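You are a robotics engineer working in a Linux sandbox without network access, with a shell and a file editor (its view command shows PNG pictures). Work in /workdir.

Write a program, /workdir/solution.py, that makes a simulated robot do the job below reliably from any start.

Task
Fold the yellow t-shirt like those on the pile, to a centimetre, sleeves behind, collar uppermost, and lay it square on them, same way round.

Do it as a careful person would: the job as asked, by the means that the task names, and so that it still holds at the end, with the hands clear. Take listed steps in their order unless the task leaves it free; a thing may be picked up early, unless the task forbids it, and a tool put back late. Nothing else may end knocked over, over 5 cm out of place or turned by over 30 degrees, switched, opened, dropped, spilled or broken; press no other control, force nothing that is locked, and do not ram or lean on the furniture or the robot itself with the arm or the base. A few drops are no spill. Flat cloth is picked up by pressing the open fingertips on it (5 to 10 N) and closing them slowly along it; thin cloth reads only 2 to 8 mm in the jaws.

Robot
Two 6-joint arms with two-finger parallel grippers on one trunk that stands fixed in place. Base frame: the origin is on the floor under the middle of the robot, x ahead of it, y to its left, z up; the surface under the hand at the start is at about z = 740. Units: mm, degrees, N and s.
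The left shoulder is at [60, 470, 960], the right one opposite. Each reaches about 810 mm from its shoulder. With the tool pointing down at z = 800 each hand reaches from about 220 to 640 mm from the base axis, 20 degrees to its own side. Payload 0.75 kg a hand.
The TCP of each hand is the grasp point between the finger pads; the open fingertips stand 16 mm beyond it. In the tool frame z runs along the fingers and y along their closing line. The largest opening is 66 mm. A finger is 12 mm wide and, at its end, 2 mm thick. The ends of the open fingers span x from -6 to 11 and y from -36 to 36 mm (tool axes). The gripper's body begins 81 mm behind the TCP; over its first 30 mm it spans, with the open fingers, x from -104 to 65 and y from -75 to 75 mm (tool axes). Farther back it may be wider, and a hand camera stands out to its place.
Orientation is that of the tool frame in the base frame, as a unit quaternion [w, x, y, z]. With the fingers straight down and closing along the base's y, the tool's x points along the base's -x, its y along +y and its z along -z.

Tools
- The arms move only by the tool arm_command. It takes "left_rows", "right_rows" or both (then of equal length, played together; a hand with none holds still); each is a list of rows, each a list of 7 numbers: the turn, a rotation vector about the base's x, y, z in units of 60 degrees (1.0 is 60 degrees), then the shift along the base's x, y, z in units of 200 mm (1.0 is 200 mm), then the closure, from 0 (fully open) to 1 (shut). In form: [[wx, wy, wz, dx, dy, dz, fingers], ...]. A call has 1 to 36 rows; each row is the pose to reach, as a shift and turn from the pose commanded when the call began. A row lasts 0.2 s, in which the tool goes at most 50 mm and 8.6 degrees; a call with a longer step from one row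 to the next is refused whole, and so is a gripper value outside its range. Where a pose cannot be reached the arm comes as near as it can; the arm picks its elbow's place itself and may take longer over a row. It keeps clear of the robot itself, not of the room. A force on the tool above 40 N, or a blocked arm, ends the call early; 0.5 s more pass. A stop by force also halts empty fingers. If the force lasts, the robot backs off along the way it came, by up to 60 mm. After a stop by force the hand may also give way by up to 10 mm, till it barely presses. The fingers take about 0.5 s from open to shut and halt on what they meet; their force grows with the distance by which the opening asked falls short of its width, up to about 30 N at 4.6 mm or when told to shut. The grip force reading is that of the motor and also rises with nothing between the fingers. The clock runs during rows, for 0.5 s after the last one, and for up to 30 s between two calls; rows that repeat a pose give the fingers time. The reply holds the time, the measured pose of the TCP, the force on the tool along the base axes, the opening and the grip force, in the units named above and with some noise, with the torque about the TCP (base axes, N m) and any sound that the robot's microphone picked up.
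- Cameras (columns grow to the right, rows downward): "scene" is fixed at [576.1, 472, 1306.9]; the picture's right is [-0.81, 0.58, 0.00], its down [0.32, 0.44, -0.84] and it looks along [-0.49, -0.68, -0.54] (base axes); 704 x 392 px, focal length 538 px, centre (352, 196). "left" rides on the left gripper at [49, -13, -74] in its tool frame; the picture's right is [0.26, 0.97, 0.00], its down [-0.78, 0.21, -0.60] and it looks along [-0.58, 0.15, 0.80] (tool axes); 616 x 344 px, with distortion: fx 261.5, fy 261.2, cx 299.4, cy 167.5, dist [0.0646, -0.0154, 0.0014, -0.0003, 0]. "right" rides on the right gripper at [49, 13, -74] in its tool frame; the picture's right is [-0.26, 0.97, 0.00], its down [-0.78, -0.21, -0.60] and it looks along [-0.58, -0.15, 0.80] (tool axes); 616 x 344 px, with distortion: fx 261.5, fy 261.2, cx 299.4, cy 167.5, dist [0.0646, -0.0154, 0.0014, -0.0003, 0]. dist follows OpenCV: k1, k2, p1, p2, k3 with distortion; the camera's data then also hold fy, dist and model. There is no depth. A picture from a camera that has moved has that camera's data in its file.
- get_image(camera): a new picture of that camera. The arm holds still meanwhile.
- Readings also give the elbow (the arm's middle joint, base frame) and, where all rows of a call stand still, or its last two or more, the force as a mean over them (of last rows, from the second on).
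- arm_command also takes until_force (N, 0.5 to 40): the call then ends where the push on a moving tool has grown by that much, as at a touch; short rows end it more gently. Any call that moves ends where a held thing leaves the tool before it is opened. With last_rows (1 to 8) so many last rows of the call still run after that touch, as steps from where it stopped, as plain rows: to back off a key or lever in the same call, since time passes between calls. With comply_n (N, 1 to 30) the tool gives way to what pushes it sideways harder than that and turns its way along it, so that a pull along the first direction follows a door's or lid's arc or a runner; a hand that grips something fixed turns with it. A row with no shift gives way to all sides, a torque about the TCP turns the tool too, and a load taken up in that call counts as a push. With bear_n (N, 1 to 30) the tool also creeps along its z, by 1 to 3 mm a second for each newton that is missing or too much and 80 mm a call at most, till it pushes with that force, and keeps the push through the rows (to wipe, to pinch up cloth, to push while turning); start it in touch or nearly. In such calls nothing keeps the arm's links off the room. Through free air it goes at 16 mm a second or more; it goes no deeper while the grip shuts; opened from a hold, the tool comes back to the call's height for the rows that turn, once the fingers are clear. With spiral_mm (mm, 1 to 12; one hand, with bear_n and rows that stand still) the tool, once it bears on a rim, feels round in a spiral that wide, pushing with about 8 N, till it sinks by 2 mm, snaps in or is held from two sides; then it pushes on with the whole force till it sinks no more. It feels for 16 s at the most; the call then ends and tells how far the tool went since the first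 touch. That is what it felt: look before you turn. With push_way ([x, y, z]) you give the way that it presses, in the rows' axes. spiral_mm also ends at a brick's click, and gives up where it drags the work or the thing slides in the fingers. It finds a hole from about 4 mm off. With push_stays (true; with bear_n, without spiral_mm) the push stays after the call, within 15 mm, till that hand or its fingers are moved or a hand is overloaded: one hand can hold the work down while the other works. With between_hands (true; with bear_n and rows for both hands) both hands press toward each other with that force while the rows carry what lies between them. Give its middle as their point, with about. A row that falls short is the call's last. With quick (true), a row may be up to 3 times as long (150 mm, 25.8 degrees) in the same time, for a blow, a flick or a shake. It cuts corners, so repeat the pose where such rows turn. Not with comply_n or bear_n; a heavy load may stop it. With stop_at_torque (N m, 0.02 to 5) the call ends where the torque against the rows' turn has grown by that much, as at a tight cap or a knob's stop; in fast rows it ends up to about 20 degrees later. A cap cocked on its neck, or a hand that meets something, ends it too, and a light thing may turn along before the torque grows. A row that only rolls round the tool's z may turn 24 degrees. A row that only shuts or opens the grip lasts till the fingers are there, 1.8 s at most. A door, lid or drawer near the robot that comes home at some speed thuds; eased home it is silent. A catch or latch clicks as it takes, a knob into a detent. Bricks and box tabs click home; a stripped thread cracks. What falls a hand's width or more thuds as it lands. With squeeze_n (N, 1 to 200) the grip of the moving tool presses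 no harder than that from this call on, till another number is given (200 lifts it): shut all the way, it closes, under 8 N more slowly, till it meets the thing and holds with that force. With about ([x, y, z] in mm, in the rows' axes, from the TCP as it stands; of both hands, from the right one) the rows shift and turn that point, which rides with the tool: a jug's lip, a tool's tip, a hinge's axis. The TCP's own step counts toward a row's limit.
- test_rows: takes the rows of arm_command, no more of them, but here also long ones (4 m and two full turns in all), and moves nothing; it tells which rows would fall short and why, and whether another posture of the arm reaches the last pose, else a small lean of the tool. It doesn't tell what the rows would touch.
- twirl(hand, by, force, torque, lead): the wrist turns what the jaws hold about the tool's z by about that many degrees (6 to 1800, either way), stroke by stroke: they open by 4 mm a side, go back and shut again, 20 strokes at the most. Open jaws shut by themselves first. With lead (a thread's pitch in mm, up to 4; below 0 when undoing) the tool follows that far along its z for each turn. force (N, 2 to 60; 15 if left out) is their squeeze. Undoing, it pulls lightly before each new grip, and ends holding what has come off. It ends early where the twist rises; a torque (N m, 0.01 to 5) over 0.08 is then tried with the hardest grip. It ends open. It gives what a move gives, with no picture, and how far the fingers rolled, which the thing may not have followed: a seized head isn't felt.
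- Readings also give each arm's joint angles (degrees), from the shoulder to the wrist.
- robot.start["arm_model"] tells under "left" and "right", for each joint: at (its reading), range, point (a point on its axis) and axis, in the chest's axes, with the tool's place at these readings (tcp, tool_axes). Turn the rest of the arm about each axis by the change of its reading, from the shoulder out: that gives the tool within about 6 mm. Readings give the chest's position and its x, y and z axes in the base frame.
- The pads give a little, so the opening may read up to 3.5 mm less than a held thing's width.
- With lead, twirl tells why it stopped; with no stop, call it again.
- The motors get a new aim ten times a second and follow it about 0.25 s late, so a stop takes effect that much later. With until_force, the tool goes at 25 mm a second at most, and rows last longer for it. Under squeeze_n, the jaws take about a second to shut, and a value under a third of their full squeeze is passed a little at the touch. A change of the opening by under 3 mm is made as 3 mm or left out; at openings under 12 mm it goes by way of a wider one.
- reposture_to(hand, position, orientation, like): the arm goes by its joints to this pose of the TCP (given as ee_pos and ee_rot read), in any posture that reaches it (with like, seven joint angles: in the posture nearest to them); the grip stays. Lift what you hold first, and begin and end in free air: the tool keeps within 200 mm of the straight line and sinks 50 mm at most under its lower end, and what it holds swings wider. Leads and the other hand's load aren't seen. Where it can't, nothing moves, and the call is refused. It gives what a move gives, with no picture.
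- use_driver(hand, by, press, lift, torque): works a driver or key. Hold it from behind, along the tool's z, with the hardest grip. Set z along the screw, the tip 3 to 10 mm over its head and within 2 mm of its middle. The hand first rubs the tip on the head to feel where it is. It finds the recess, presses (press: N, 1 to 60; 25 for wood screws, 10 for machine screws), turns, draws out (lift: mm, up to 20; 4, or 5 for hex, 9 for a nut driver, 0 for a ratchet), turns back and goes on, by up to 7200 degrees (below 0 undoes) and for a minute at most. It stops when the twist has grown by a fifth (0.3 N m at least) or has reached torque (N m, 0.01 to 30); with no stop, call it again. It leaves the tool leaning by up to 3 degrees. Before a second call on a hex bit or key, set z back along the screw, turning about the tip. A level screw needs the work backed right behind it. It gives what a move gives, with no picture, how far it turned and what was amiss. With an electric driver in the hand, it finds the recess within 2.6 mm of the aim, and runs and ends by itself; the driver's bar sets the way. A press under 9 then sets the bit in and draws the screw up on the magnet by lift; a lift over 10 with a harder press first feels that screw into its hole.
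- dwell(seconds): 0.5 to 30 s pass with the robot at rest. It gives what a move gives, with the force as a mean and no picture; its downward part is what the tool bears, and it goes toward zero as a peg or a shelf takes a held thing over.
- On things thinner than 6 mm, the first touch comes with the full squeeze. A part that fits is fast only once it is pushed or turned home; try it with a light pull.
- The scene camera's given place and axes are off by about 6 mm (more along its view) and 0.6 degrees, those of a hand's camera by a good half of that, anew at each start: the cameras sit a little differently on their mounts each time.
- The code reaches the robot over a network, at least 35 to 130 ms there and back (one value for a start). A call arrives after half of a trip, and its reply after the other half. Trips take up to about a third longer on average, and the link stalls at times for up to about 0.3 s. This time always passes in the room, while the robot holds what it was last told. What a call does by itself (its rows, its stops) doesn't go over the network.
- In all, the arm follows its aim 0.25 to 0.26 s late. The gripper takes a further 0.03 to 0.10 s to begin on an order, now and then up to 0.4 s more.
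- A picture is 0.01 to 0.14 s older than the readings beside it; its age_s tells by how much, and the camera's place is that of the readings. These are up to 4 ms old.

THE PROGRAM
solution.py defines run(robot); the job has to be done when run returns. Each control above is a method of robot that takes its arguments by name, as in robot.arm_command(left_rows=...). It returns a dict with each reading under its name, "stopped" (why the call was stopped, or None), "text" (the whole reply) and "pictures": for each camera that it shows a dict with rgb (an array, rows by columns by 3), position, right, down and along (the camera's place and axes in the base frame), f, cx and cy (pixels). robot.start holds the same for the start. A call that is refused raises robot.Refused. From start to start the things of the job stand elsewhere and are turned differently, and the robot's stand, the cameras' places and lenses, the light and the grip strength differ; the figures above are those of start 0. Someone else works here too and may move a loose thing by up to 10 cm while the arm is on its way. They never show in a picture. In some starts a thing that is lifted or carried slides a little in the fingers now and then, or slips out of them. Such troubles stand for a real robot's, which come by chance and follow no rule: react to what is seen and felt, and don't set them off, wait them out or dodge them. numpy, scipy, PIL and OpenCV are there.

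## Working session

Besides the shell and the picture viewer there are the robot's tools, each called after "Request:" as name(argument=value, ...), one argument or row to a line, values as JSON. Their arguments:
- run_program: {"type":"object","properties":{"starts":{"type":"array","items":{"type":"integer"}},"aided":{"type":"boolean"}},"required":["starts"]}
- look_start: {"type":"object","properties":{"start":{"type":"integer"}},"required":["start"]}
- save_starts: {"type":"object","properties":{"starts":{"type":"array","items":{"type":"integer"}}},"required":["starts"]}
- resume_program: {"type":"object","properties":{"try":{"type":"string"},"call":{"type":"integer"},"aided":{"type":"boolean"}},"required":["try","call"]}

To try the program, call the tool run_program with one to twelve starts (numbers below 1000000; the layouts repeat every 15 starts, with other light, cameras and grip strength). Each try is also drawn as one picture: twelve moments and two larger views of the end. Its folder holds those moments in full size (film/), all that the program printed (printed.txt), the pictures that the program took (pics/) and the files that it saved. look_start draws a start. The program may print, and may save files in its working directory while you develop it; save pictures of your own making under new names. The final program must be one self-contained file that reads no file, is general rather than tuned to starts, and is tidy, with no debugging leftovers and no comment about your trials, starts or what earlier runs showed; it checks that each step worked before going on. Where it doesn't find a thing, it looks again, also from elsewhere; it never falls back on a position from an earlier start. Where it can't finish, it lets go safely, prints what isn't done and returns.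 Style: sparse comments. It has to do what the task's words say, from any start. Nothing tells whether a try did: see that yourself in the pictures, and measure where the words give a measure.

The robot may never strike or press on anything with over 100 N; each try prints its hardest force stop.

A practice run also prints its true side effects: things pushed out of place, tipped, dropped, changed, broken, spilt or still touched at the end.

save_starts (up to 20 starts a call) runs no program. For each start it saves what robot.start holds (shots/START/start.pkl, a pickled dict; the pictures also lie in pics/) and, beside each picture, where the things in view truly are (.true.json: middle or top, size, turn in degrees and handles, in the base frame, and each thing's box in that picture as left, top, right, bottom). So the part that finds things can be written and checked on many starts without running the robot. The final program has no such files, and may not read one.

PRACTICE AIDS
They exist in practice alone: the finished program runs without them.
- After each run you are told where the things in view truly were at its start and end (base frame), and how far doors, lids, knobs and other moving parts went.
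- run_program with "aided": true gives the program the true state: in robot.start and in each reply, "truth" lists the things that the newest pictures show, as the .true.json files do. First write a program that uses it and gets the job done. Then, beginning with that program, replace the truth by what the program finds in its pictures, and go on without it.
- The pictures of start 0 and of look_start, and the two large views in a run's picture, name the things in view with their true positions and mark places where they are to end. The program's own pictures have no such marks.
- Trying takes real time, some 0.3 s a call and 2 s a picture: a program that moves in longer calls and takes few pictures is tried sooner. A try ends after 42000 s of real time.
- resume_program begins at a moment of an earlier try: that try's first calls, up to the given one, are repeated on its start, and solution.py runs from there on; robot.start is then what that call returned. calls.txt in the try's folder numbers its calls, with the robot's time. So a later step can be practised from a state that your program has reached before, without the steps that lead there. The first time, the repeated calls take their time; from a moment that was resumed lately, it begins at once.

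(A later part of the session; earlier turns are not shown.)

```bash
cd /workdir; mkdir -p dev; cat > dev/lib0.py <<'EOF'
import time, pickle, os
import numpy as np
import cv2
from scipy.spatial.transform import Rotation as Rot

HANDS = ("left", "right")
DOWN = np.diag([-1.0, 1.0, -1.0])

def rot(axis, deg):
    return Rot.from_euler(axis, deg, degrees=True).as_matrix()

def tool(yaw=0.0, pitch=0.0, roll=0.0):
    # pitch > 0 swings the fingertips back toward the robot (at yaw 0)
    return rot("z", yaw) @ rot("y", pitch) @ rot("x", roll) @ DOWN

def qmat(q):
    return Rot.from_quat([q[1], q[2], q[3], q[0]]).as_matrix()

class Rig:
    def __init__(s, robot):
        s.r = robot
        s.last = robot.start
        s.cmd = {h: (s.pos(h), s.ori(h)) for h in HANDS}
        s.grip = {h: (0.0 if s.last[h + "_opening"] > 30 else 1.0) for h in HANDS}
        s.log = []
        s.t0 = time.time()
    def pos(s, h): return np.array(s.last[h + "_ee_pos"], float)
    def ori(s, h): return qmat(s.last[h + "_ee_rot"])
    def note(s, tag, rep):
        d = {k: v for k, v in rep.items()}
        d["tag"] = tag
        d["cmd"] = {h: s.cmd[h] for h in HANDS}
        s.log.append(d)
    def save(s):
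        pickle.dump(s.log, open("log.pkl", "wb"))
    def send(s, paths, **kw):
        # paths: hand -> list of (pos, R, grip)
        n = max(len(p) for p in paths.values())
        for i in range(0, n, 36):
            args = {}
            for h, p in paths.items():
                p = list(p) + [p[-1]] * (n - len(p))
                p0, R0 = s.cmd[h]
                args[h + "_rows"] = [[*(Rot.from_matrix(R @ R0.T).as_rotvec(degrees=True) / 60).tolist(), *((np.asarray(q) - p0) / 200).tolist(), float(g)] for q, R, g in p[i:i + 36]]
                q, R, g = p[i:i + 36][-1]
                s.cmd[h] = (np.array(q, float), R); s.grip[h] = g
            t = time.time()
            s.last = s.r.arm_command(**args, **kw)
            s.note("move", s.last)
            print("[%d] t=%.1f real %.1f" % (len(s.log), s.last["t"], time.time() - t), "stopped", s.last["stopped"], " | ".join("%s cmd %s at %s F %s open %.1f" % (h[0], np.round(s.cmd[h][0]), s.pos(h), s.last[h + "_contact_force"], s.last[h + "_opening"]) for h in paths))
            if s.last["stopped"]:
                print(s.last["text"])
                break
        return s.last
    def move(s, step=40.0, turn=8.0, hold=0, n=None, kw={}, **goals):
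        need = 1
        G = {}
        for h, g in goals.items():
            g = list(g) + [None] * (3 - len(g))
            p0, R0 = s.cmd[h]
            p = p0 if g[0] is None else np.array(g[0], float)
            R = R0 if g[1] is None else g[1]
            c = s.grip[h] if g[2] is None else g[2]
            w = Rot.from_matrix(R @ R0.T).as_rotvec()
            G[h] = (p0, R0, p, w, c)
            need = max(need, int(np.ceil(np.linalg.norm(p - p0) / step)), int(np.ceil(np.degrees(np.linalg.norm(w)) / turn)))
        n = max(need, n or 1)
        paths = {}
        for h, (p0, R0, p, w, c) in G.items():
            c0 = s.grip[h]
            paths[h] = [(p0 + (p - p0) * u, Rot.from_rotvec(w * u).as_matrix() @ R0, c0 + (c - c0) * u) for u in [min(1, (i + 1) / n) for i in range(n + hold)]]
        return s.send(paths, **kw)
    def look(s, cam):
        t = time.time()
        rep = s.r.get_image(camera=cam)
        s.note("img", rep)
        print("[%d] image %s real %.1f" % (len(s.log), cam, time.time() - t))
        return rep["pictures"][cam]
EOF
cat > dev/e1.py <<'EOF'

def run(robot):
    g = Rig(robot)
    print(os.getcwd(), os.listdir("."))
    r = g.move(left=([300, 150, 1080], tool(0, 20)), right=([300, -250, 1080], tool(0, 20)))
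    print(r["text"]); print(r.keys(), r["pictures"].keys())
    p = g.look("left"); print(g.log[-1]["text"], g.log[-1].keys())
    g.look("right"); g.look("scene")
    g.move(left=([250, 100, 1000], tool(0, 35), 1), right=([250, -370, 1000], tool(0, 35), 1))
    g.look("left"); g.look("right")
    g.move(left=([250, 250, 1150], tool(0, 10), 1), right=([250, -100, 1150], tool(0, 10), 0))
    g.look("left"); g.look("right")
    g.move(left=([300, 300, 1150], tool(0, 10), 0), right=([230, 0, 900], tool(0, 10), 0))
    g.look("left"); g.look("right")
    g.save()
EOF
cat dev/lib0.py dev/e1.py > solution.py
```

```text
(no output)
```

Request:
run_program(
  starts=[0],
  aided=true,
)

```text
start 0: the program ran to its end; ended at 9 s after 13 calls; force stops 0; side effects: none; picture: runs/003_start0/film.png
truly, at the start (base frame, mm): small yellow t-shirt middle [336.0, 7.0, 763.0], its own corners (two of the hem, then the upper outer ends) [[245.0, 19.0, 742.0], [291.0, -60.0, 755.0], [357.0, -94.0, 751.0], [338.0, 115.0, 741.0]], the middle of its top edge [425.0, -61.0, 754.0], 24% lying open; folded small t-shirt middle [333.0, -369.0, 791.0], turned -93.0 degrees; folded small t-shirt middle [335.0, -364.0, 770.0], turned -92.0 degrees; folded small t-shirt middle [328.0, -370.0, 750.0], turned -94.0 degrees
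truly, at the end (base frame, mm): small yellow t-shirt middle [336.0, 7.0, 763.0], its own corners (two of the hem, then the upper outer ends) [[245.0, 19.0, 742.0], [291.0, -60.0, 755.0], [357.0, -94.0, 751.0], [338.0, 115.0, 741.0]], the middle of its top edge [425.0, -61.0, 754.0], 24% lying open; folded small t-shirt middle [333.0, -369.0, 791.0], turned -93.0 degrees; folded small t-shirt middle [335.0, -364.0, 770.0], turned -92.0 degrees; folded small t-shirt middle [328.0, -370.0, 750.0], turned -94.0 degrees
/workdir/runs/003_start0 ['.link', 'solution.py', 'printed.txt', 'pics']
[1] t=1.6 real 3.4 stopped None l cmd [ 300.  150. 1080.] at [ 300.2  149.5 1078.8] F [-5.1, 6.0, -4.5] open 65.9 | r cmd [ 300. -250. 1080.] at [ 304.5 -249.5 1077.2] F [5.1, 3.5, 0.0] open 65.9
t: 1.6
left_ee_pos: [300.2, 149.5, 1078.8]
left_ee_rot: [-0.172, -0.002, 0.985, 0.0]
left_contact_force: [-5.1, 6.0, -4.5]
left_moment: [-0.07, -0.21, 0.0]
left_opening: 65.9
left_grip_force: 0.0
left_joint angles: [46.1, 17.5, 0.0, 65.2, 15.2, 110.7, 50.0]
left_elbow: [161.9, 364.1, 1228.1]
right_ee_pos: [304.5, -249.5, 1077.2]
right_ee_rot: [-0.175, 0.003, 0.985, 0.0]
right_contact_force: [5.1, 3.5, 0.0]
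right_moment: [0.04, -0.25, -0.04]
right_opening: 65.9
right_grip_force: 0.1
right_joint angles: [35.1, 4.6, 0.0, 83.4, 12.1, 108.4, 37.6]
right_elbow: [128.0, -422.1, 1254.0]
left joints allow a turn about the tool's z of: [220.0, -120.0]
right joints allow a turn about the tool's z of: [130.0, -210.0]
chest position: [-0.0, -0.0, 960.2]
chest axes: [[1.0, 0.0, 0.0], [0.0, 1.0, 0.0], [0.0, 0.0, 1.0]]
dict_keys(['stopped', 'text', 't', 'left_ee_pos', 'left_ee_rot', 'left_contact_force', 'left_moment', 'left_opening', 'left_grip_force', 'left_joint angles', 'left_elbow', 'right_ee_pos', 'right_ee_rot', 'right_contact_force', 'right_moment', 'right_opening', 'right_grip_force', 'right_joint angles', 'right_elbow', "left joints allow a turn about the tool's z of", "right joints allow a turn about the tool's z of", 'chest position', 'chest axes', 'truth', 'pictures']) dict_keys([])
[2] image left real 1.3
taken dict_keys(['stopped', 'text', 'taken', 'truth', 'pictures', 'tag', 'cmd'])
[3] image right real 1.1
[4] image scene real 0.8
[5] t=3.4 real 3.5 stopped None l cmd [ 250.  100. 1000.] at [ 250.3  100.1 1003.9] F [0.0, -1.0, 3.0] open 0.0 | r cmd [ 250. -370. 1000.] at [ 250.1 -370.2 1003.1] F [6.2, 2.4, 1.3] open 0.0
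[6] image left real 1.1
[7] image right real 1.2
[8] t=5.9 real 5.3 stopped None l cmd [ 250.  250. 1150.] at [ 252.7  244.4 1146.9] F [0.2, -0.5, -3.3] open 0.0 | r cmd [ 250. -100. 1150.] at [ 250.4  -99.4 1151.7] F [-4.6, -7.8, -5.7] open 65.7
[9] image left real 1.1
[10] image right real 1.0
[11] t=8.3 real 4.3 stopped None l cmd [ 300.  300. 1150.] at [ 300.4  297.7 1152.6] F [-4.3, 2.3, -3.9] open 65.9 | r cmd [230.   0. 900.] at [229.4  -2.7 900.9] F [-0.4, 0.5, 2.1] open 65.7
[12] image left real 1.1
[13] image right real 1.0
```

```bash
cd /workdir; ls -la runs/003_start0 runs/003_start0/pics; cat runs/003_start0/calls.txt; cat > dev/mont.py <<'EOF'
import sys,glob
from PIL import Image, ImageDraw
def mont(files,out,cols=2,scale=1.0):
    ims=[Image.open(f).convert('RGB') for f in files]
    W=int(max(i.size[0] for i in ims)*scale);H=int(max(i.size[1] for i in ims)*scale)
    rows=(len(ims)+cols-1)//cols
    M=Image.new('RGB',(W*cols,H*rows))
    for j,(im,f) in enumerate(zip(ims,files)):
        im=im.resize((int(im.size[0]*scale),int(im.size[1]*scale)),Image.LANCZOS)
        ImageDraw.Draw(im).text((2,2),f.split('/')[-1],fill=(255,0,0))
        M.paste(im,((j%cols)*W,(j//cols)*H))
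    M.save(out)
if __name__=='__main__':
    mont(sys.argv[4:],sys.argv[1],int(sys.argv[2]),float(sys.argv[3]))
EOF
python3 dev/mont.py tmp/a.png 2 1 $(ls runs/003_start0/pics/*.png | grep -v 000_)
```

```text
runs/003_start0:
total 6844
drwxr-xr-x 4 agent agent    4096 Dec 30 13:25 .
drwxr-xr-x 4 agent agent    4096 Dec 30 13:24 ..
-rw-r--r-- 1 agent agent     246 Jan  1  1970 calls.txt
drwxr-xr-x 2 agent agent    4096 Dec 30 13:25 film
-rw-r--r-- 1 agent agent 1033984 Jan  1  1970 film.png
-rw-r--r-- 1 agent agent 5938043 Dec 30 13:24 log.pkl
drwxr-xr-x 2 agent agent    4096 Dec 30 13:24 pics
-rw-r--r-- 1 agent agent    2458 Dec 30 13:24 printed.txt
-rw-r--r-- 1 agent agent    4110 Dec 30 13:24 solution.py

runs/003_start0/pics:
total 3428
drwxr-xr-x 2 agent agent   4096 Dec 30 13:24 .
drwxr-xr-x 4 agent agent   4096 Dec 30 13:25 ..
-rw-r--r-- 1 agent agent    274 Jan  1  1970 000_left.json
-rw-r--r-- 1 agent agent 228191 Jan  1  1970 000_left.png
-rw-r--r-- 1 agent agent    278 Jan  1  1970 000_right.json
-rw-r--r-- 1 agent agent 300859 Jan  1  1970 000_right.png
-rw-r--r-- 1 agent agent    196 Jan  1  1970 000_scene.json
-rw-r--r-- 1 agent agent 391015 Jan  1  1970 000_scene.png
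-rw-r--r-- 1 agent agent    273 Jan  1  1970 002_left.json
-rw-r--r-- 1 agent agent 235981 Jan  1  1970 002_left.png
-rw-r--r-- 1 agent agent    276 Jan  1  1970 003_right.json
-rw-r--r-- 1 agent agent 299815 Jan  1  1970 003_right.png
-rw-r--r-- 1 agent agent    196 Jan  1  1970 004_scene.json
-rw-r--r-- 1 agent agent 396995 Jan  1  1970 004_scene.png
-rw-r--r-- 1 agent agent    274 Jan  1  1970 006_left.json
-rw-r--r-- 1 agent agent 220451 Jan  1  1970 006_left.png
-rw-r--r-- 1 agent agent    279 Jan  1  1970 007_right.json
-rw-r--r-- 1 agent agent 292812 Jan  1  1970 007_right.png
-rw-r--r-- 1 agent agent    273 Jan  1  1970 009_left.json
-rw-r--r-- 1 agent agent 232868 Jan  1  1970 009_left.png
-rw-r--r-- 1 agent agent    276 Jan  1  1970 010_right.json
-rw-r--r-- 1 agent agent 300047 Jan  1  1970 010_right.png
-rw-r--r-- 1 agent agent    274 Jan  1  1970 013_left.json
-rw-r--r-- 1 agent agent 235073 Jan  1  1970 013_left.png
-rw-r--r-- 1 agent agent    272 Jan  1  1970 014_right.json
-rw-r--r-- 1 agent agent 295906 Jan  1  1970 014_right.png
1 1.6 s arm_command
2 1.7 s get_image
3 1.8 s get_image
4 1.9 s get_image
5 3.4 s arm_command
6 3.5 s get_image
7 3.6 s get_image
8 5.9 s arm_command
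9 6.1 s get_image
10 6.2 s get_image
11 8.3 s arm_command
12 8.4 s get_image
13 8.5 s get_image
```

View /workdir/tmp/a.png

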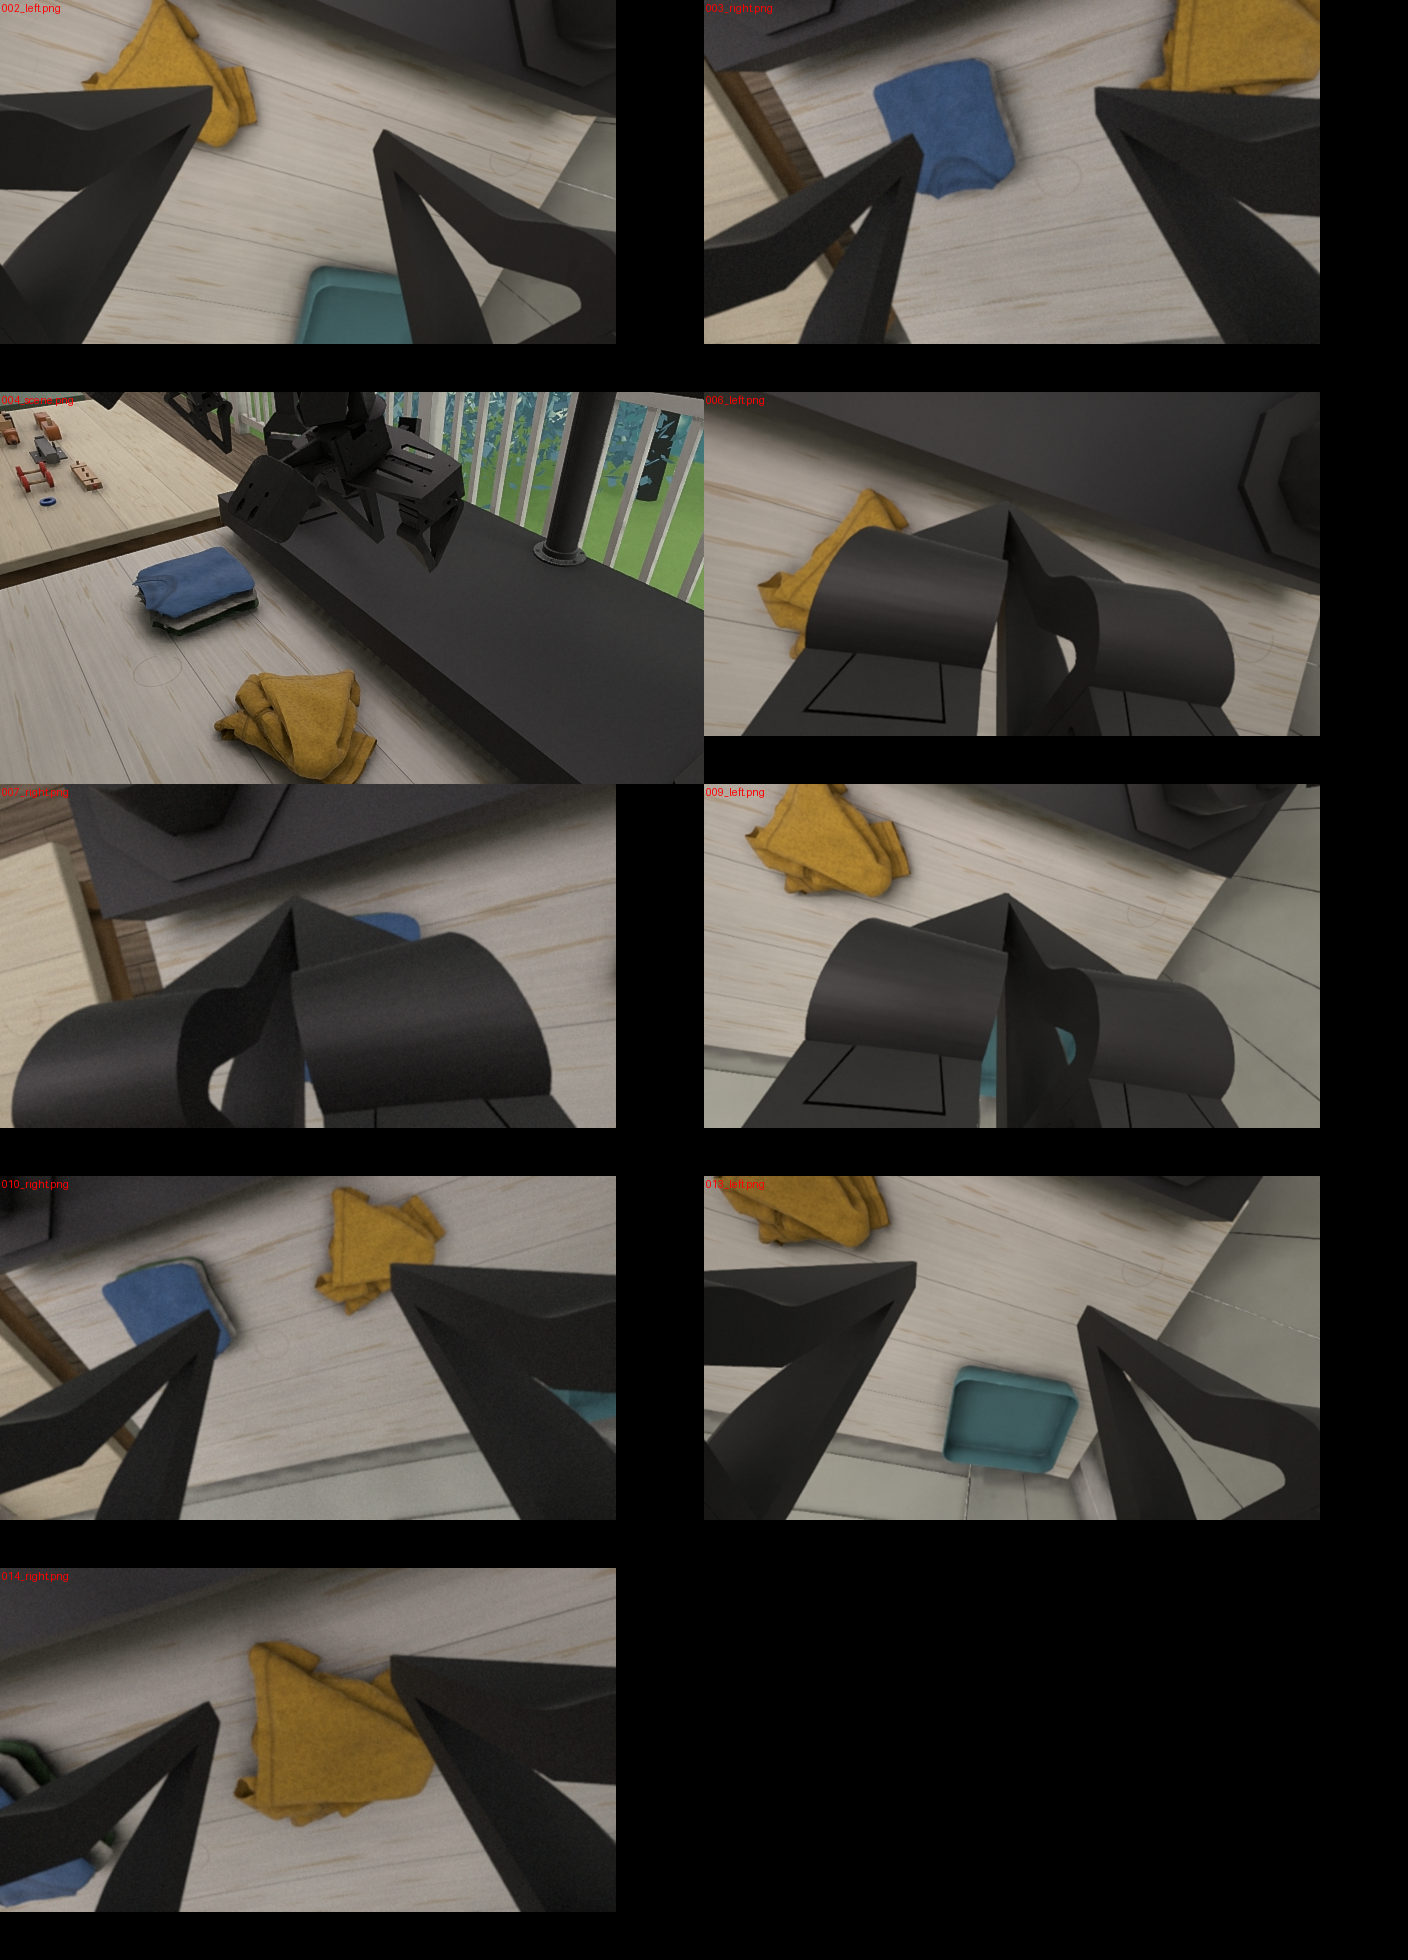

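View /workdir/runs/003_start0/film.png

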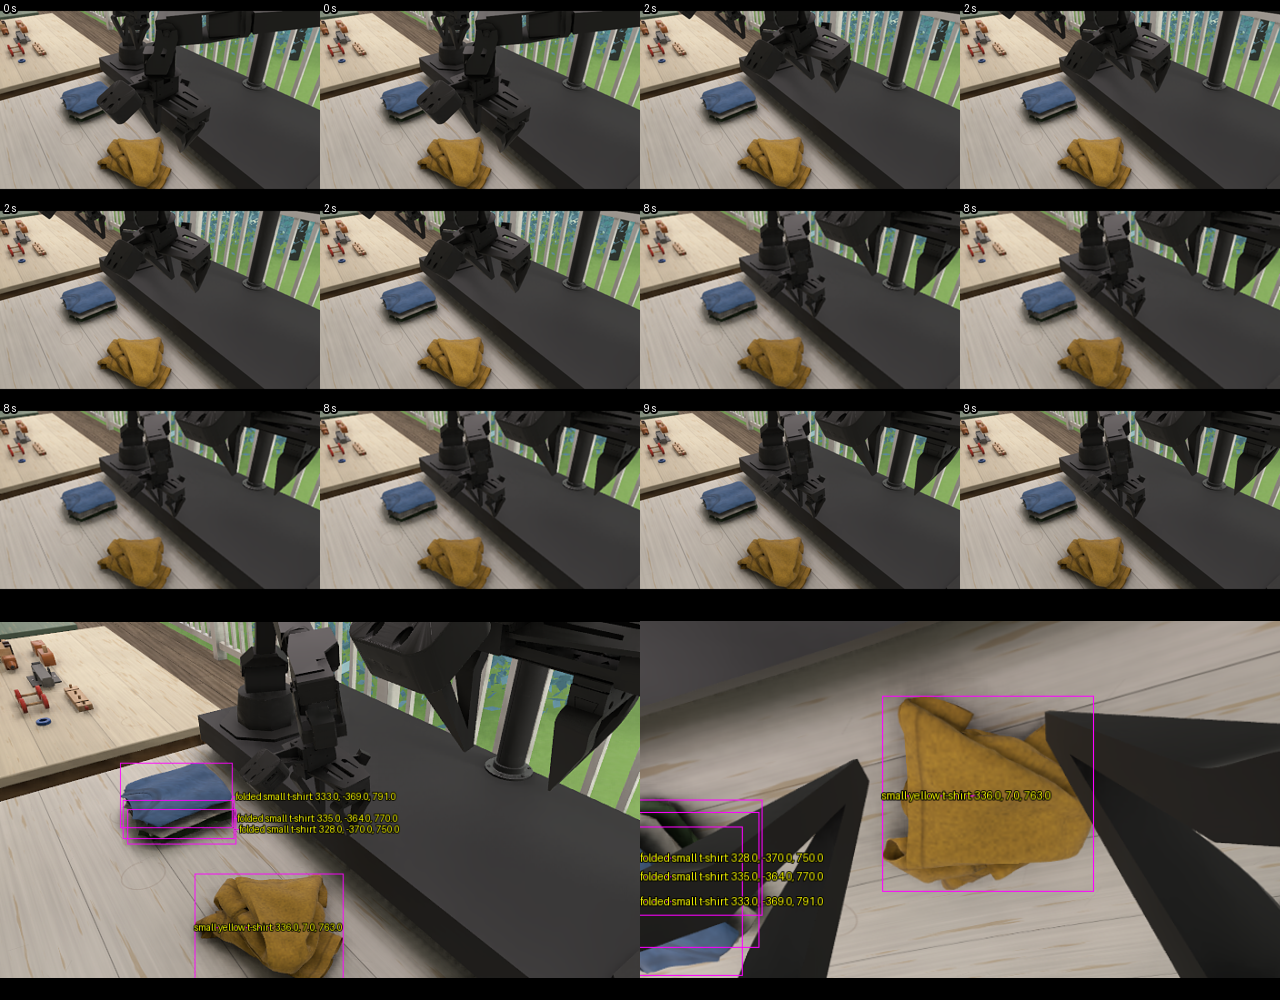

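```bash
cd /workdir; cat > dev/vis.py <<'EOF'
import numpy as np, cv2, pickle, json
def camR(p): return np.stack([p['right'],p['down'],p['along']],1).astype(float)
def project(p,P,R=None,c=None):
    R=camR(p) if R is None else R
    c=np.asarray(p['position'],float) if c is None else c
    Q=(np.asarray(P,float)-c)@R
    z=np.where(Q[...,2]>1,Q[...,2],np.nan)
    x=Q[...,0]/z;y=Q[...,1]/z
    if 'dist' in p:
        k1,k2,p1,p2,k3=p['dist'];r2=x*x+y*y
        r2=np.where(r2<2.6,r2,np.nan)
        s=1+k1*r2+k2*r2*r2+k3*r2**3
        x,y=x*s+2*p1*x*y+p2*(r2+2*x*x),y*s+p1*(r2+2*y*y)+2*p2*x*y
    return np.stack([p['f']*x+p['cx'],p.get('fy',p['f'])*y+p['cy']],-1)
def ortho(p,z=740,x0=100,x1=900,y0=-700,y1=750,res=2.0,R=None,c=None):
    X,Y=np.meshgrid(np.arange(x1,x0,-res),np.arange(y1,y0,-res),indexing='ij')
    uv=np.nan_to_num(project(p,np.stack([X,Y,np.full_like(X,z)],-1),R,c),nan=-100).astype(np.float32)
    return cv2.remap(p['rgb'],uv[...,0],uv[...,1],cv2.INTER_CUBIC)
EOF
python3 -c "
import sys;sys.path.insert(0,'dev')
from vis import *
L=pickle.load(open('runs/003_start0/log.pkl','rb'))
ims=[]
for d in L:
    for k,p in d['pictures'].items():
        o=ortho(p)
        for t in json.load(open('shots/0/pics/000_scene.true.json'))['things']:
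            for q in t.get('own_corners',[])+[t.get('neck',t['centre'])]:
                cv2.circle(o,(int((750-q[1])/2),int((900-q[0])/2)),3,(255,0,0),-1)
        ims.append(o)
ims=ims[:8]
M=np.vstack([np.hstack(ims[i:i+2]) for i in range(0,8,2)])
cv2.imwrite('tmp/a.png',M[...,::-1])
"
```

```text
(no output)
```

View /workdir/tmp/a.png

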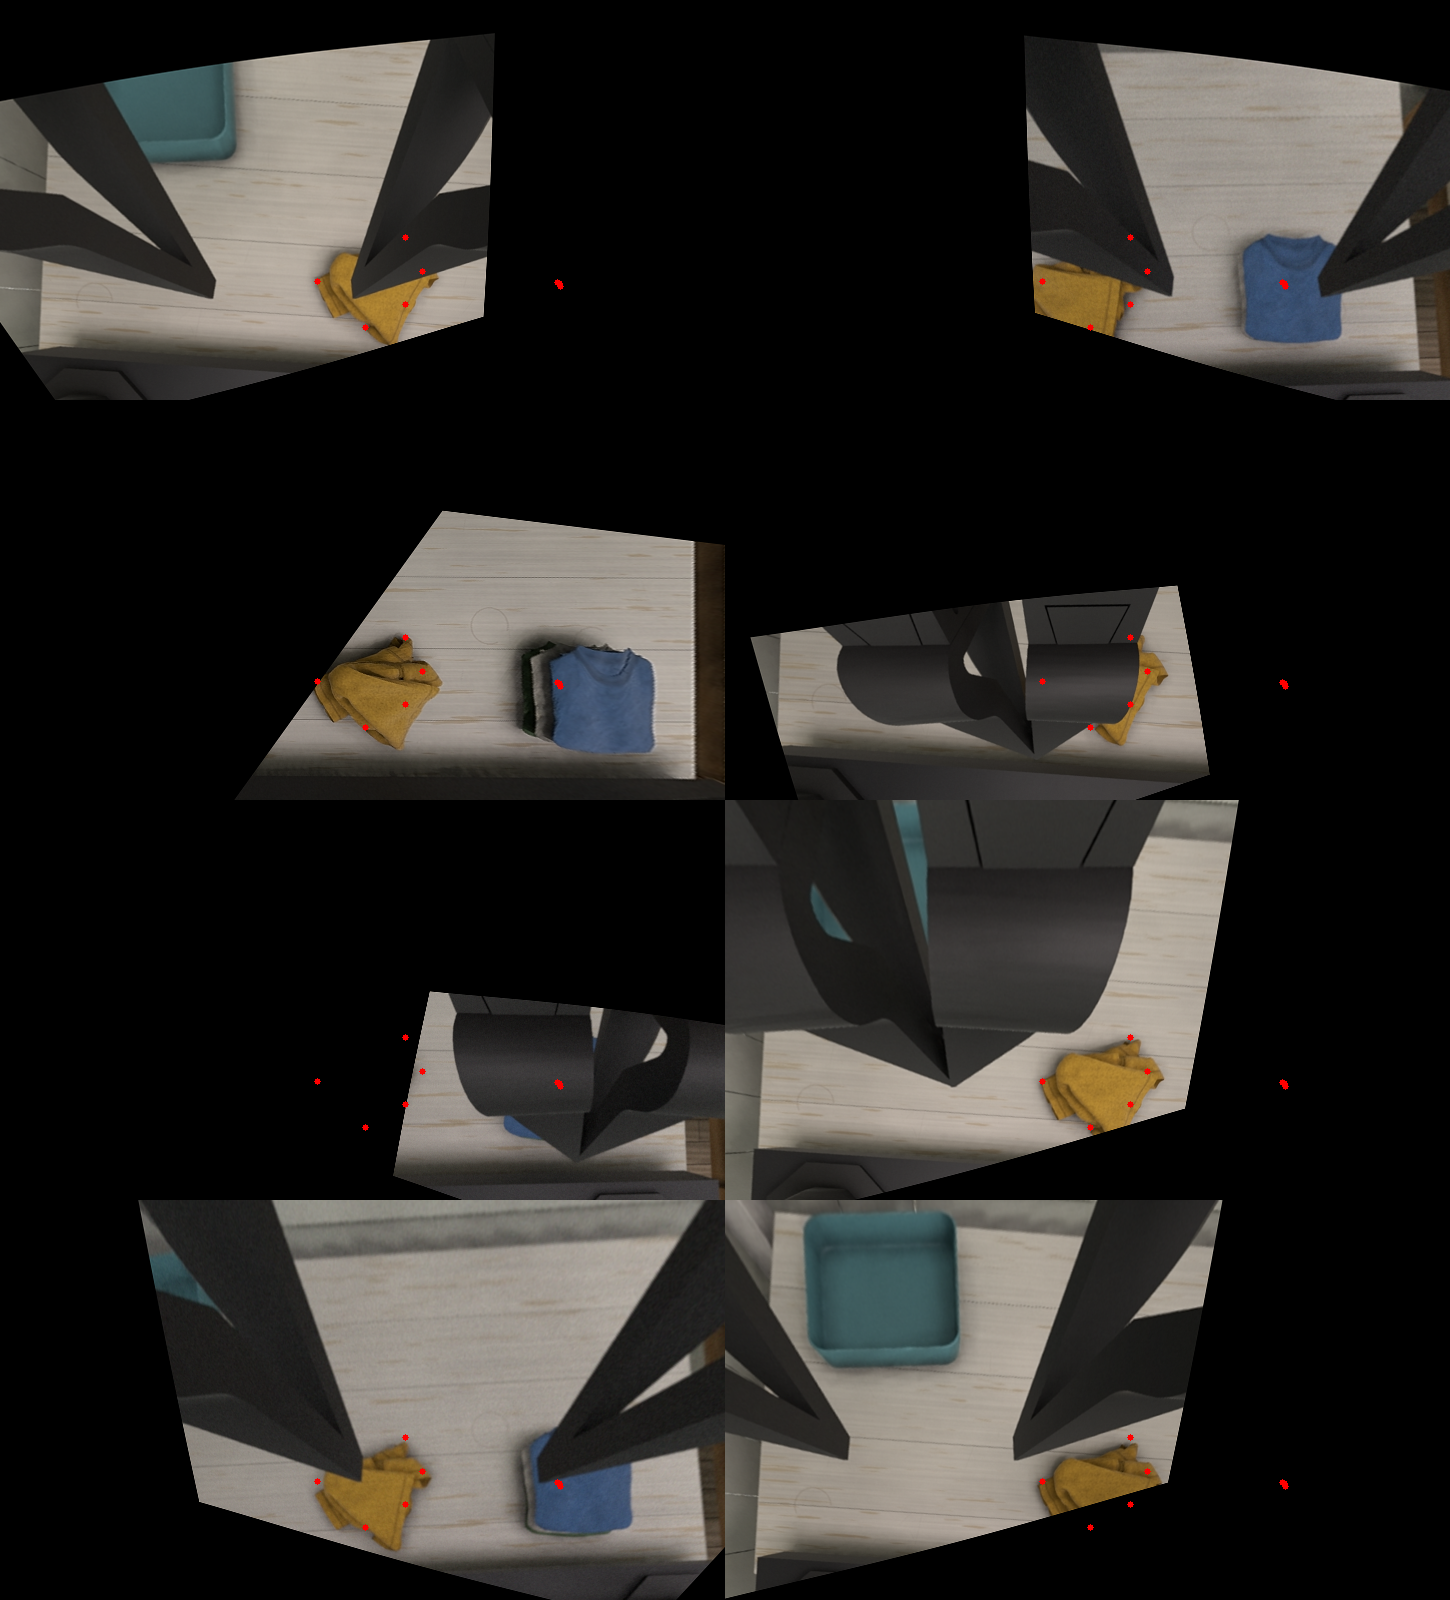

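```bash
cd /workdir; cat >> dev/lib0.py <<'EOF'

def truth(g):
    for d in [g.last] + g.log[::-1] + [g.r.start]:
        for t in d.get("truth", []) or []:
            if "yellow" in t["name"]:
                return t

def show(g):
    t = truth(g)
    print("   truth", {k: v for k, v in t.items() if k not in ("name", "box")})

def resync(g, hands=HANDS):
    for h in hands:
        g.cmd[h] = (g.pos(h), g.ori(h))
EOF
cat > dev/e2.py <<'EOF'

def run(robot):
    g = Rig(robot)
    print(type(robot.start["truth"]), robot.start["truth"])
    t = truth(g)
    c = np.array(t["own_corners"])
    a, b = c[3][:2] + [-8, -10], c[2][:2] + [-5, 0]
    g.move(left=([*a, 860], tool(0), 0.3), right=([400, -250, 1000], tool(0), 0.3))
    g.look("left")
    g.move(left=([*a, 768],), step=25)
    g.look("left")
    r = g.move(left=(None, None, 0.3), n=6, kw=dict(bear_n=6)); print(r["text"])
    g.look("left")
    r = g.move(left=(None, None, 1.0), n=8, kw=dict(bear_n=6)); print(r["text"])
    g.look("left")
    g.move(left=([*a, 900],), step=25)
    g.look("left"); g.look("scene"); show(g)
    g.move(left=([380, 100, 1100],), step=25)
    g.look("scene"); show(g)
    g.move(left=([380, 100, 1200], tool(0, 0, -60)), step=25)
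    g.look("scene"); show(g)
    g.move(left=([380, 50, 1330], tool(0, 0, -90)), right=([300, -300, 1000], tool(60, -50), 0), step=25)
    g.look("scene"); g.look("right"); show(g)
    g.save()
EOF
cat dev/lib0.py dev/e2.py > solution.py
```

```text
(no output)
```

Request:
run_program(
  starts=[5],
  aided=true,
)

```text
start 5: the program ran to its end; ended at 20 s after 18 calls; force stops 0; side effects: small tee is still touched; picture: runs/004_start5/film.png
truly, at the start (base frame, mm): small yellow t-shirt middle [381.0, -4.0, 763.0], its own corners (two of the hem, then the upper outer ends) [[290.0, -11.0, 742.0], [351.0, -79.0, 755.0], [423.0, -99.0, 751.0], [361.0, 101.0, 741.0]], the middle of its top edge [482.0, -53.0, 754.0], 24% lying open; folded small t-shirt middle [326.0, -330.0, 791.0], turned -77.0 degrees; folded small t-shirt middle [325.0, -321.0, 770.0], turned -76.0 degrees; folded small t-shirt middle [321.0, -329.0, 750.0], turned -79.0 degrees
truly, at the end (base frame, mm): small yellow t-shirt middle [391.0, 21.0, 1203.0], its own corners (two of the hem, then the upper outer ends) [[351.0, -18.0, 1127.0], [401.0, -23.0, 1109.0], [432.0, 42.0, 1057.0], [393.0, 44.0, 1299.0]], the middle of its top edge [423.0, 79.0, 1113.0], 13% lying open; folded small t-shirt middle [326.0, -330.0, 791.0], turned -77.0 degrees; folded small t-shirt middle [325.0, -321.0, 770.0], turned -76.0 degrees; folded small t-shirt middle [321.0, -329.0, 750.0], turned -79.0 degrees
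1]
right_ee_pos: [400.3, -251.2, 998.0]
right_ee_rot: [-0.005, 0.001, 1.0, -0.001]
right_contact_force: [5.7, 3.0, 0.4]
right_mean force: [5.9, 3.77, 0.66]
right_moment: [-0.05, 0.1, 0.01]
right_opening: 46.0
right_grip_force: 0.1
right_joint angles: [32.6, 9.9, 0.0, 89.2, 0.2, 81.5, 32.6]
right_elbow: [153.0, -410.1, 1244.9]
left joints allow a turn about the tool's z of: [220.0, -120.0]
chest position: [-0.3, -0.1, 960.0]
chest axes: [[1.0, 0.0, 0.0001], [0.0, 1.0, 0.0], [-0.0001, 0.0, 1.0]]
[8] image left real 2.6
[9] t=12.1 real 30.9 stopped None l cmd [353.  91. 900.] at [347.6  94.8 870. ] F [0.6, -1.2, -4.5] open 2.8
[10] image left real 3.0
[11] image scene real 2.8
   truth {'centre': [368.0, 40.0, 784.0], 'corners': [[468.0, 3.0, 757.0], [320.0, 133.0, 820.0], [263.0, -24.0, 752.0], [409.0, -58.0, 762.0]], 'top_z': 869.0, 'own_corners': [[272.0, 5.0, 742.0], [337.0, -27.0, 745.0], [409.0, -58.0, 762.0], [350.0, 106.0, 846.0]], 'lies_open': 0.21, 'neck': [468.0, 3.0, 757.0]}
[12] t=14.8 real 37.9 stopped None l cmd [ 380.  100. 1100.] at [ 378.2   98.3 1080.8] F [-8.0, 9.8, -6.7] open 2.8
[13] image scene real 2.7
   truth {'centre': [387.0, 93.0, 952.0], 'corners': [[483.0, 122.0, 948.0], [401.0, 164.0, 884.0], [303.0, 84.0, 986.0], [346.0, 5.0, 932.0]], 'top_z': 1080.0, 'own_corners': [[351.0, 61.0, 863.0], [419.0, 60.0, 848.0], [428.0, 129.0, 812.0], [382.0, 110.0, 1062.0]], 'lies_open': 0.13, 'neck': [420.0, 160.0, 870.0]}
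[14] t=17.2 real 41.4 stopped None l cmd [ 380.  100. 1200.] at [ 383.3   98.5 1174.1] F [8.0, -4.6, 1.9] open 2.8
[15] image scene real 2.4
   truth {'centre': [390.0, 74.0, 1058.0], 'corners': [[490.0, 88.0, 1048.0], [419.0, 134.0, 969.0], [308.0, 68.0, 1096.0], [342.0, -13.0, 1053.0]], 'top_z': 1177.0, 'own_corners': [[351.0, 34.0, 978.0], [409.0, 30.0, 959.0], [426.0, 98.0, 912.0], [391.0, 97.0, 1162.0]], 'lies_open': 0.13, 'neck': [419.0, 134.0, 969.0]}
[16] t=19.9 real 39.7 stopped None l cmd [ 380.   50. 1330.] at [ 381.7   48.9 1307. ] F [-5.8, 4.5, -4.8] open 2.8 | r cmd [ 300. -300. 1000.] at [ 301.3 -299.5 1004. ] F [3.7, 1.8, 1.1] open 64.0
[17] image scene real 2.9
[18] image right real 3.1
   truth {'centre': [390.0, 18.0, 1203.0], 'corners': [[489.0, 12.0, 1194.0], [421.0, 73.0, 1110.0], [308.0, 18.0, 1242.0], [337.0, -66.0, 1170.0]], 'top_z': 1316.0, 'own_corners': [[349.0, -23.0, 1128.0], [398.0, -29.0, 1109.0], [429.0, 34.0, 1056.0], [393.0, 44.0, 1299.0]], 'lies_open': 0.14, 'neck': [421.0, 73.0, 1110.0]}
```

```bash
cd /workdir; grep -v "^right\|^chest" runs/004_start5/printed.txt | cut -c1-250 | head -60; python3 dev/mont.py tmp/a.png 2 1 $(ls runs/004_start5/pics/*.png | grep -v 000_)
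```

```text
<class 'list'> [{'name': 'small yellow t-shirt', 'centre': [381.0, -4.0, 763.0], 'corners': [[484.0, -27.0, 742.0], [357.0, 114.0, 745.0], [273.0, -66.0, 754.0], [422.0, -111.0, 763.0]], 'top_z': 800.0, 'own_corners': [[290.0, -11.0, 742.0], [351.0, 
[1] t=1.8 real 5.0 stopped None l cmd [353.  91. 860.] at [346.6  96.  858.8] F [-3.3, 5.8, 1.3] open 46.0 | r cmd [ 400. -250. 1000.] at [ 401.5 -250.8  997.9] F [8.1, 4.8, 1.4] open 46.0
[2] image left real 1.4
[3] t=3.4 real 8.2 stopped None l cmd [353.  91. 768.] at [349.4  92.3 772.2] F [0.5, -1.6, 2.6] open 46.0
[4] image left real 2.6
[5] t=5.4 real 34.4 stopped None l cmd [353.  91. 768.] at [350.2  91.1 759.5] F [-2.3, 2.9, 10.8] open 46.0
t: 5.4
left_ee_pos: [350.2, 91.1, 759.5]
left_ee_rot: [0.005, 0.0, 1.0, -0.005]
left_contact_force: [-2.3, 2.9, 10.8]
left_mean force: [-0.53, 0.56, 5.45]
left_moment: [-0.07, 0.17, 0.0]
left_opening: 46.0
left_grip_force: 0.1
left_joint angles: [52.6, 40.9, 0.0, 88.1, -0.1, 50.2, 52.5]
left_elbow: [207.1, 278.1, 1148.1]
left joints allow a turn about the tool's z of: [220.0, -120.0]
[6] image left real 2.8
[7] t=10.1 real 81.0 stopped None l cmd [353.  91. 768.] at [351.2  89.9 759.2] F [-0.3, -0.5, 7.3] open 2.8
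t: 10.1
left_ee_pos: [351.2, 89.9, 759.2]
left_ee_rot: [0.006, 0.0, 1.0, -0.009]
left_contact_force: [-0.3, -0.5, 7.3]
left_mean force: [-1.14, 0.18, 8.5]
left_moment: [0.14, 0.07, -0.04]
left_opening: 2.8
left_grip_force: 31.7
left_joint angles: [52.5, 40.9, 0.0, 88.0, 0.1, 49.9, 52.4]
left_elbow: [207.1, 278.1, 1148.1]
left joints allow a turn about the tool's z of: [220.0, -120.0]
[8] image left real 2.6
[9] t=12.1 real 30.9 stopped None l cmd [353.  91. 900.] at [347.6  94.8 870. ] F [0.6, -1.2, -4.5] open 2.8
[10] image left real 3.0
[11] image scene real 2.8
   truth {'centre': [368.0, 40.0, 784.0], 'corners': [[468.0, 3.0, 757.0], [320.0, 133.0, 820.0], [263.0, -24.0, 752.0], [409.0, -58.0, 762.0]], 'top_z': 869.0, 'own_corners': [[272.0, 5.0, 742.0], [337.0, -27.0, 745.0], [409.0, -58.0, 762.0], [350.0
[12] t=14.8 real 37.9 stopped None l cmd [ 380.  100. 1100.] at [ 378.2   98.3 1080.8] F [-8.0, 9.8, -6.7] open 2.8
[13] image scene real 2.7
   truth {'centre': [387.0, 93.0, 952.0], 'corners': [[483.0, 122.0, 948.0], [401.0, 164.0, 884.0], [303.0, 84.0, 986.0], [346.0, 5.0, 932.0]], 'top_z': 1080.0, 'own_corners': [[351.0, 61.0, 863.0], [419.0, 60.0, 848.0], [428.0, 129.0, 812.0], [382.0
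[14] t=17.2 real 41.4 stopped None l cmd [ 380.  100. 1200.] at [ 383.3   98.5 1174.1] F [8.0, -4.6, 1.9] open 2.8
[15] image scene real 2.4
   truth {'centre': [390.0, 74.0, 1058.0], 'corners': [[490.0, 88.0, 1048.0], [419.0, 134.0, 969.0], [308.0, 68.0, 1096.0], [342.0, -13.0, 1053.0]], 'top_z': 1177.0, 'own_corners': [[351.0, 34.0, 978.0], [409.0, 30.0, 959.0], [426.0, 98.0, 912.0], [3
[16] t=19.9 real 39.7 stopped None l cmd [ 380.   50. 1330.] at [ 381.7   48.9 1307. ] F [-5.8, 4.5, -4.8] open 2.8 | r cmd [ 300. -300. 1000.] at [ 301.3 -299.5 1004. ] F [3.7, 1.8, 1.1] open 64.0
[17] image scene real 2.9
[18] image right real 3.1
   truth {'centre': [390.0, 18.0, 1203.0], 'corners': [[489.0, 12.0, 1194.0], [421.0, 73.0, 1110.0], [308.0, 18.0, 1242.0], [337.0, -66.0, 1170.0]], 'top_z': 1316.0, 'own_corners': [[349.0, -23.0, 1128.0], [398.0, -29.0, 1109.0], [429.0, 34.0, 1056.0
```

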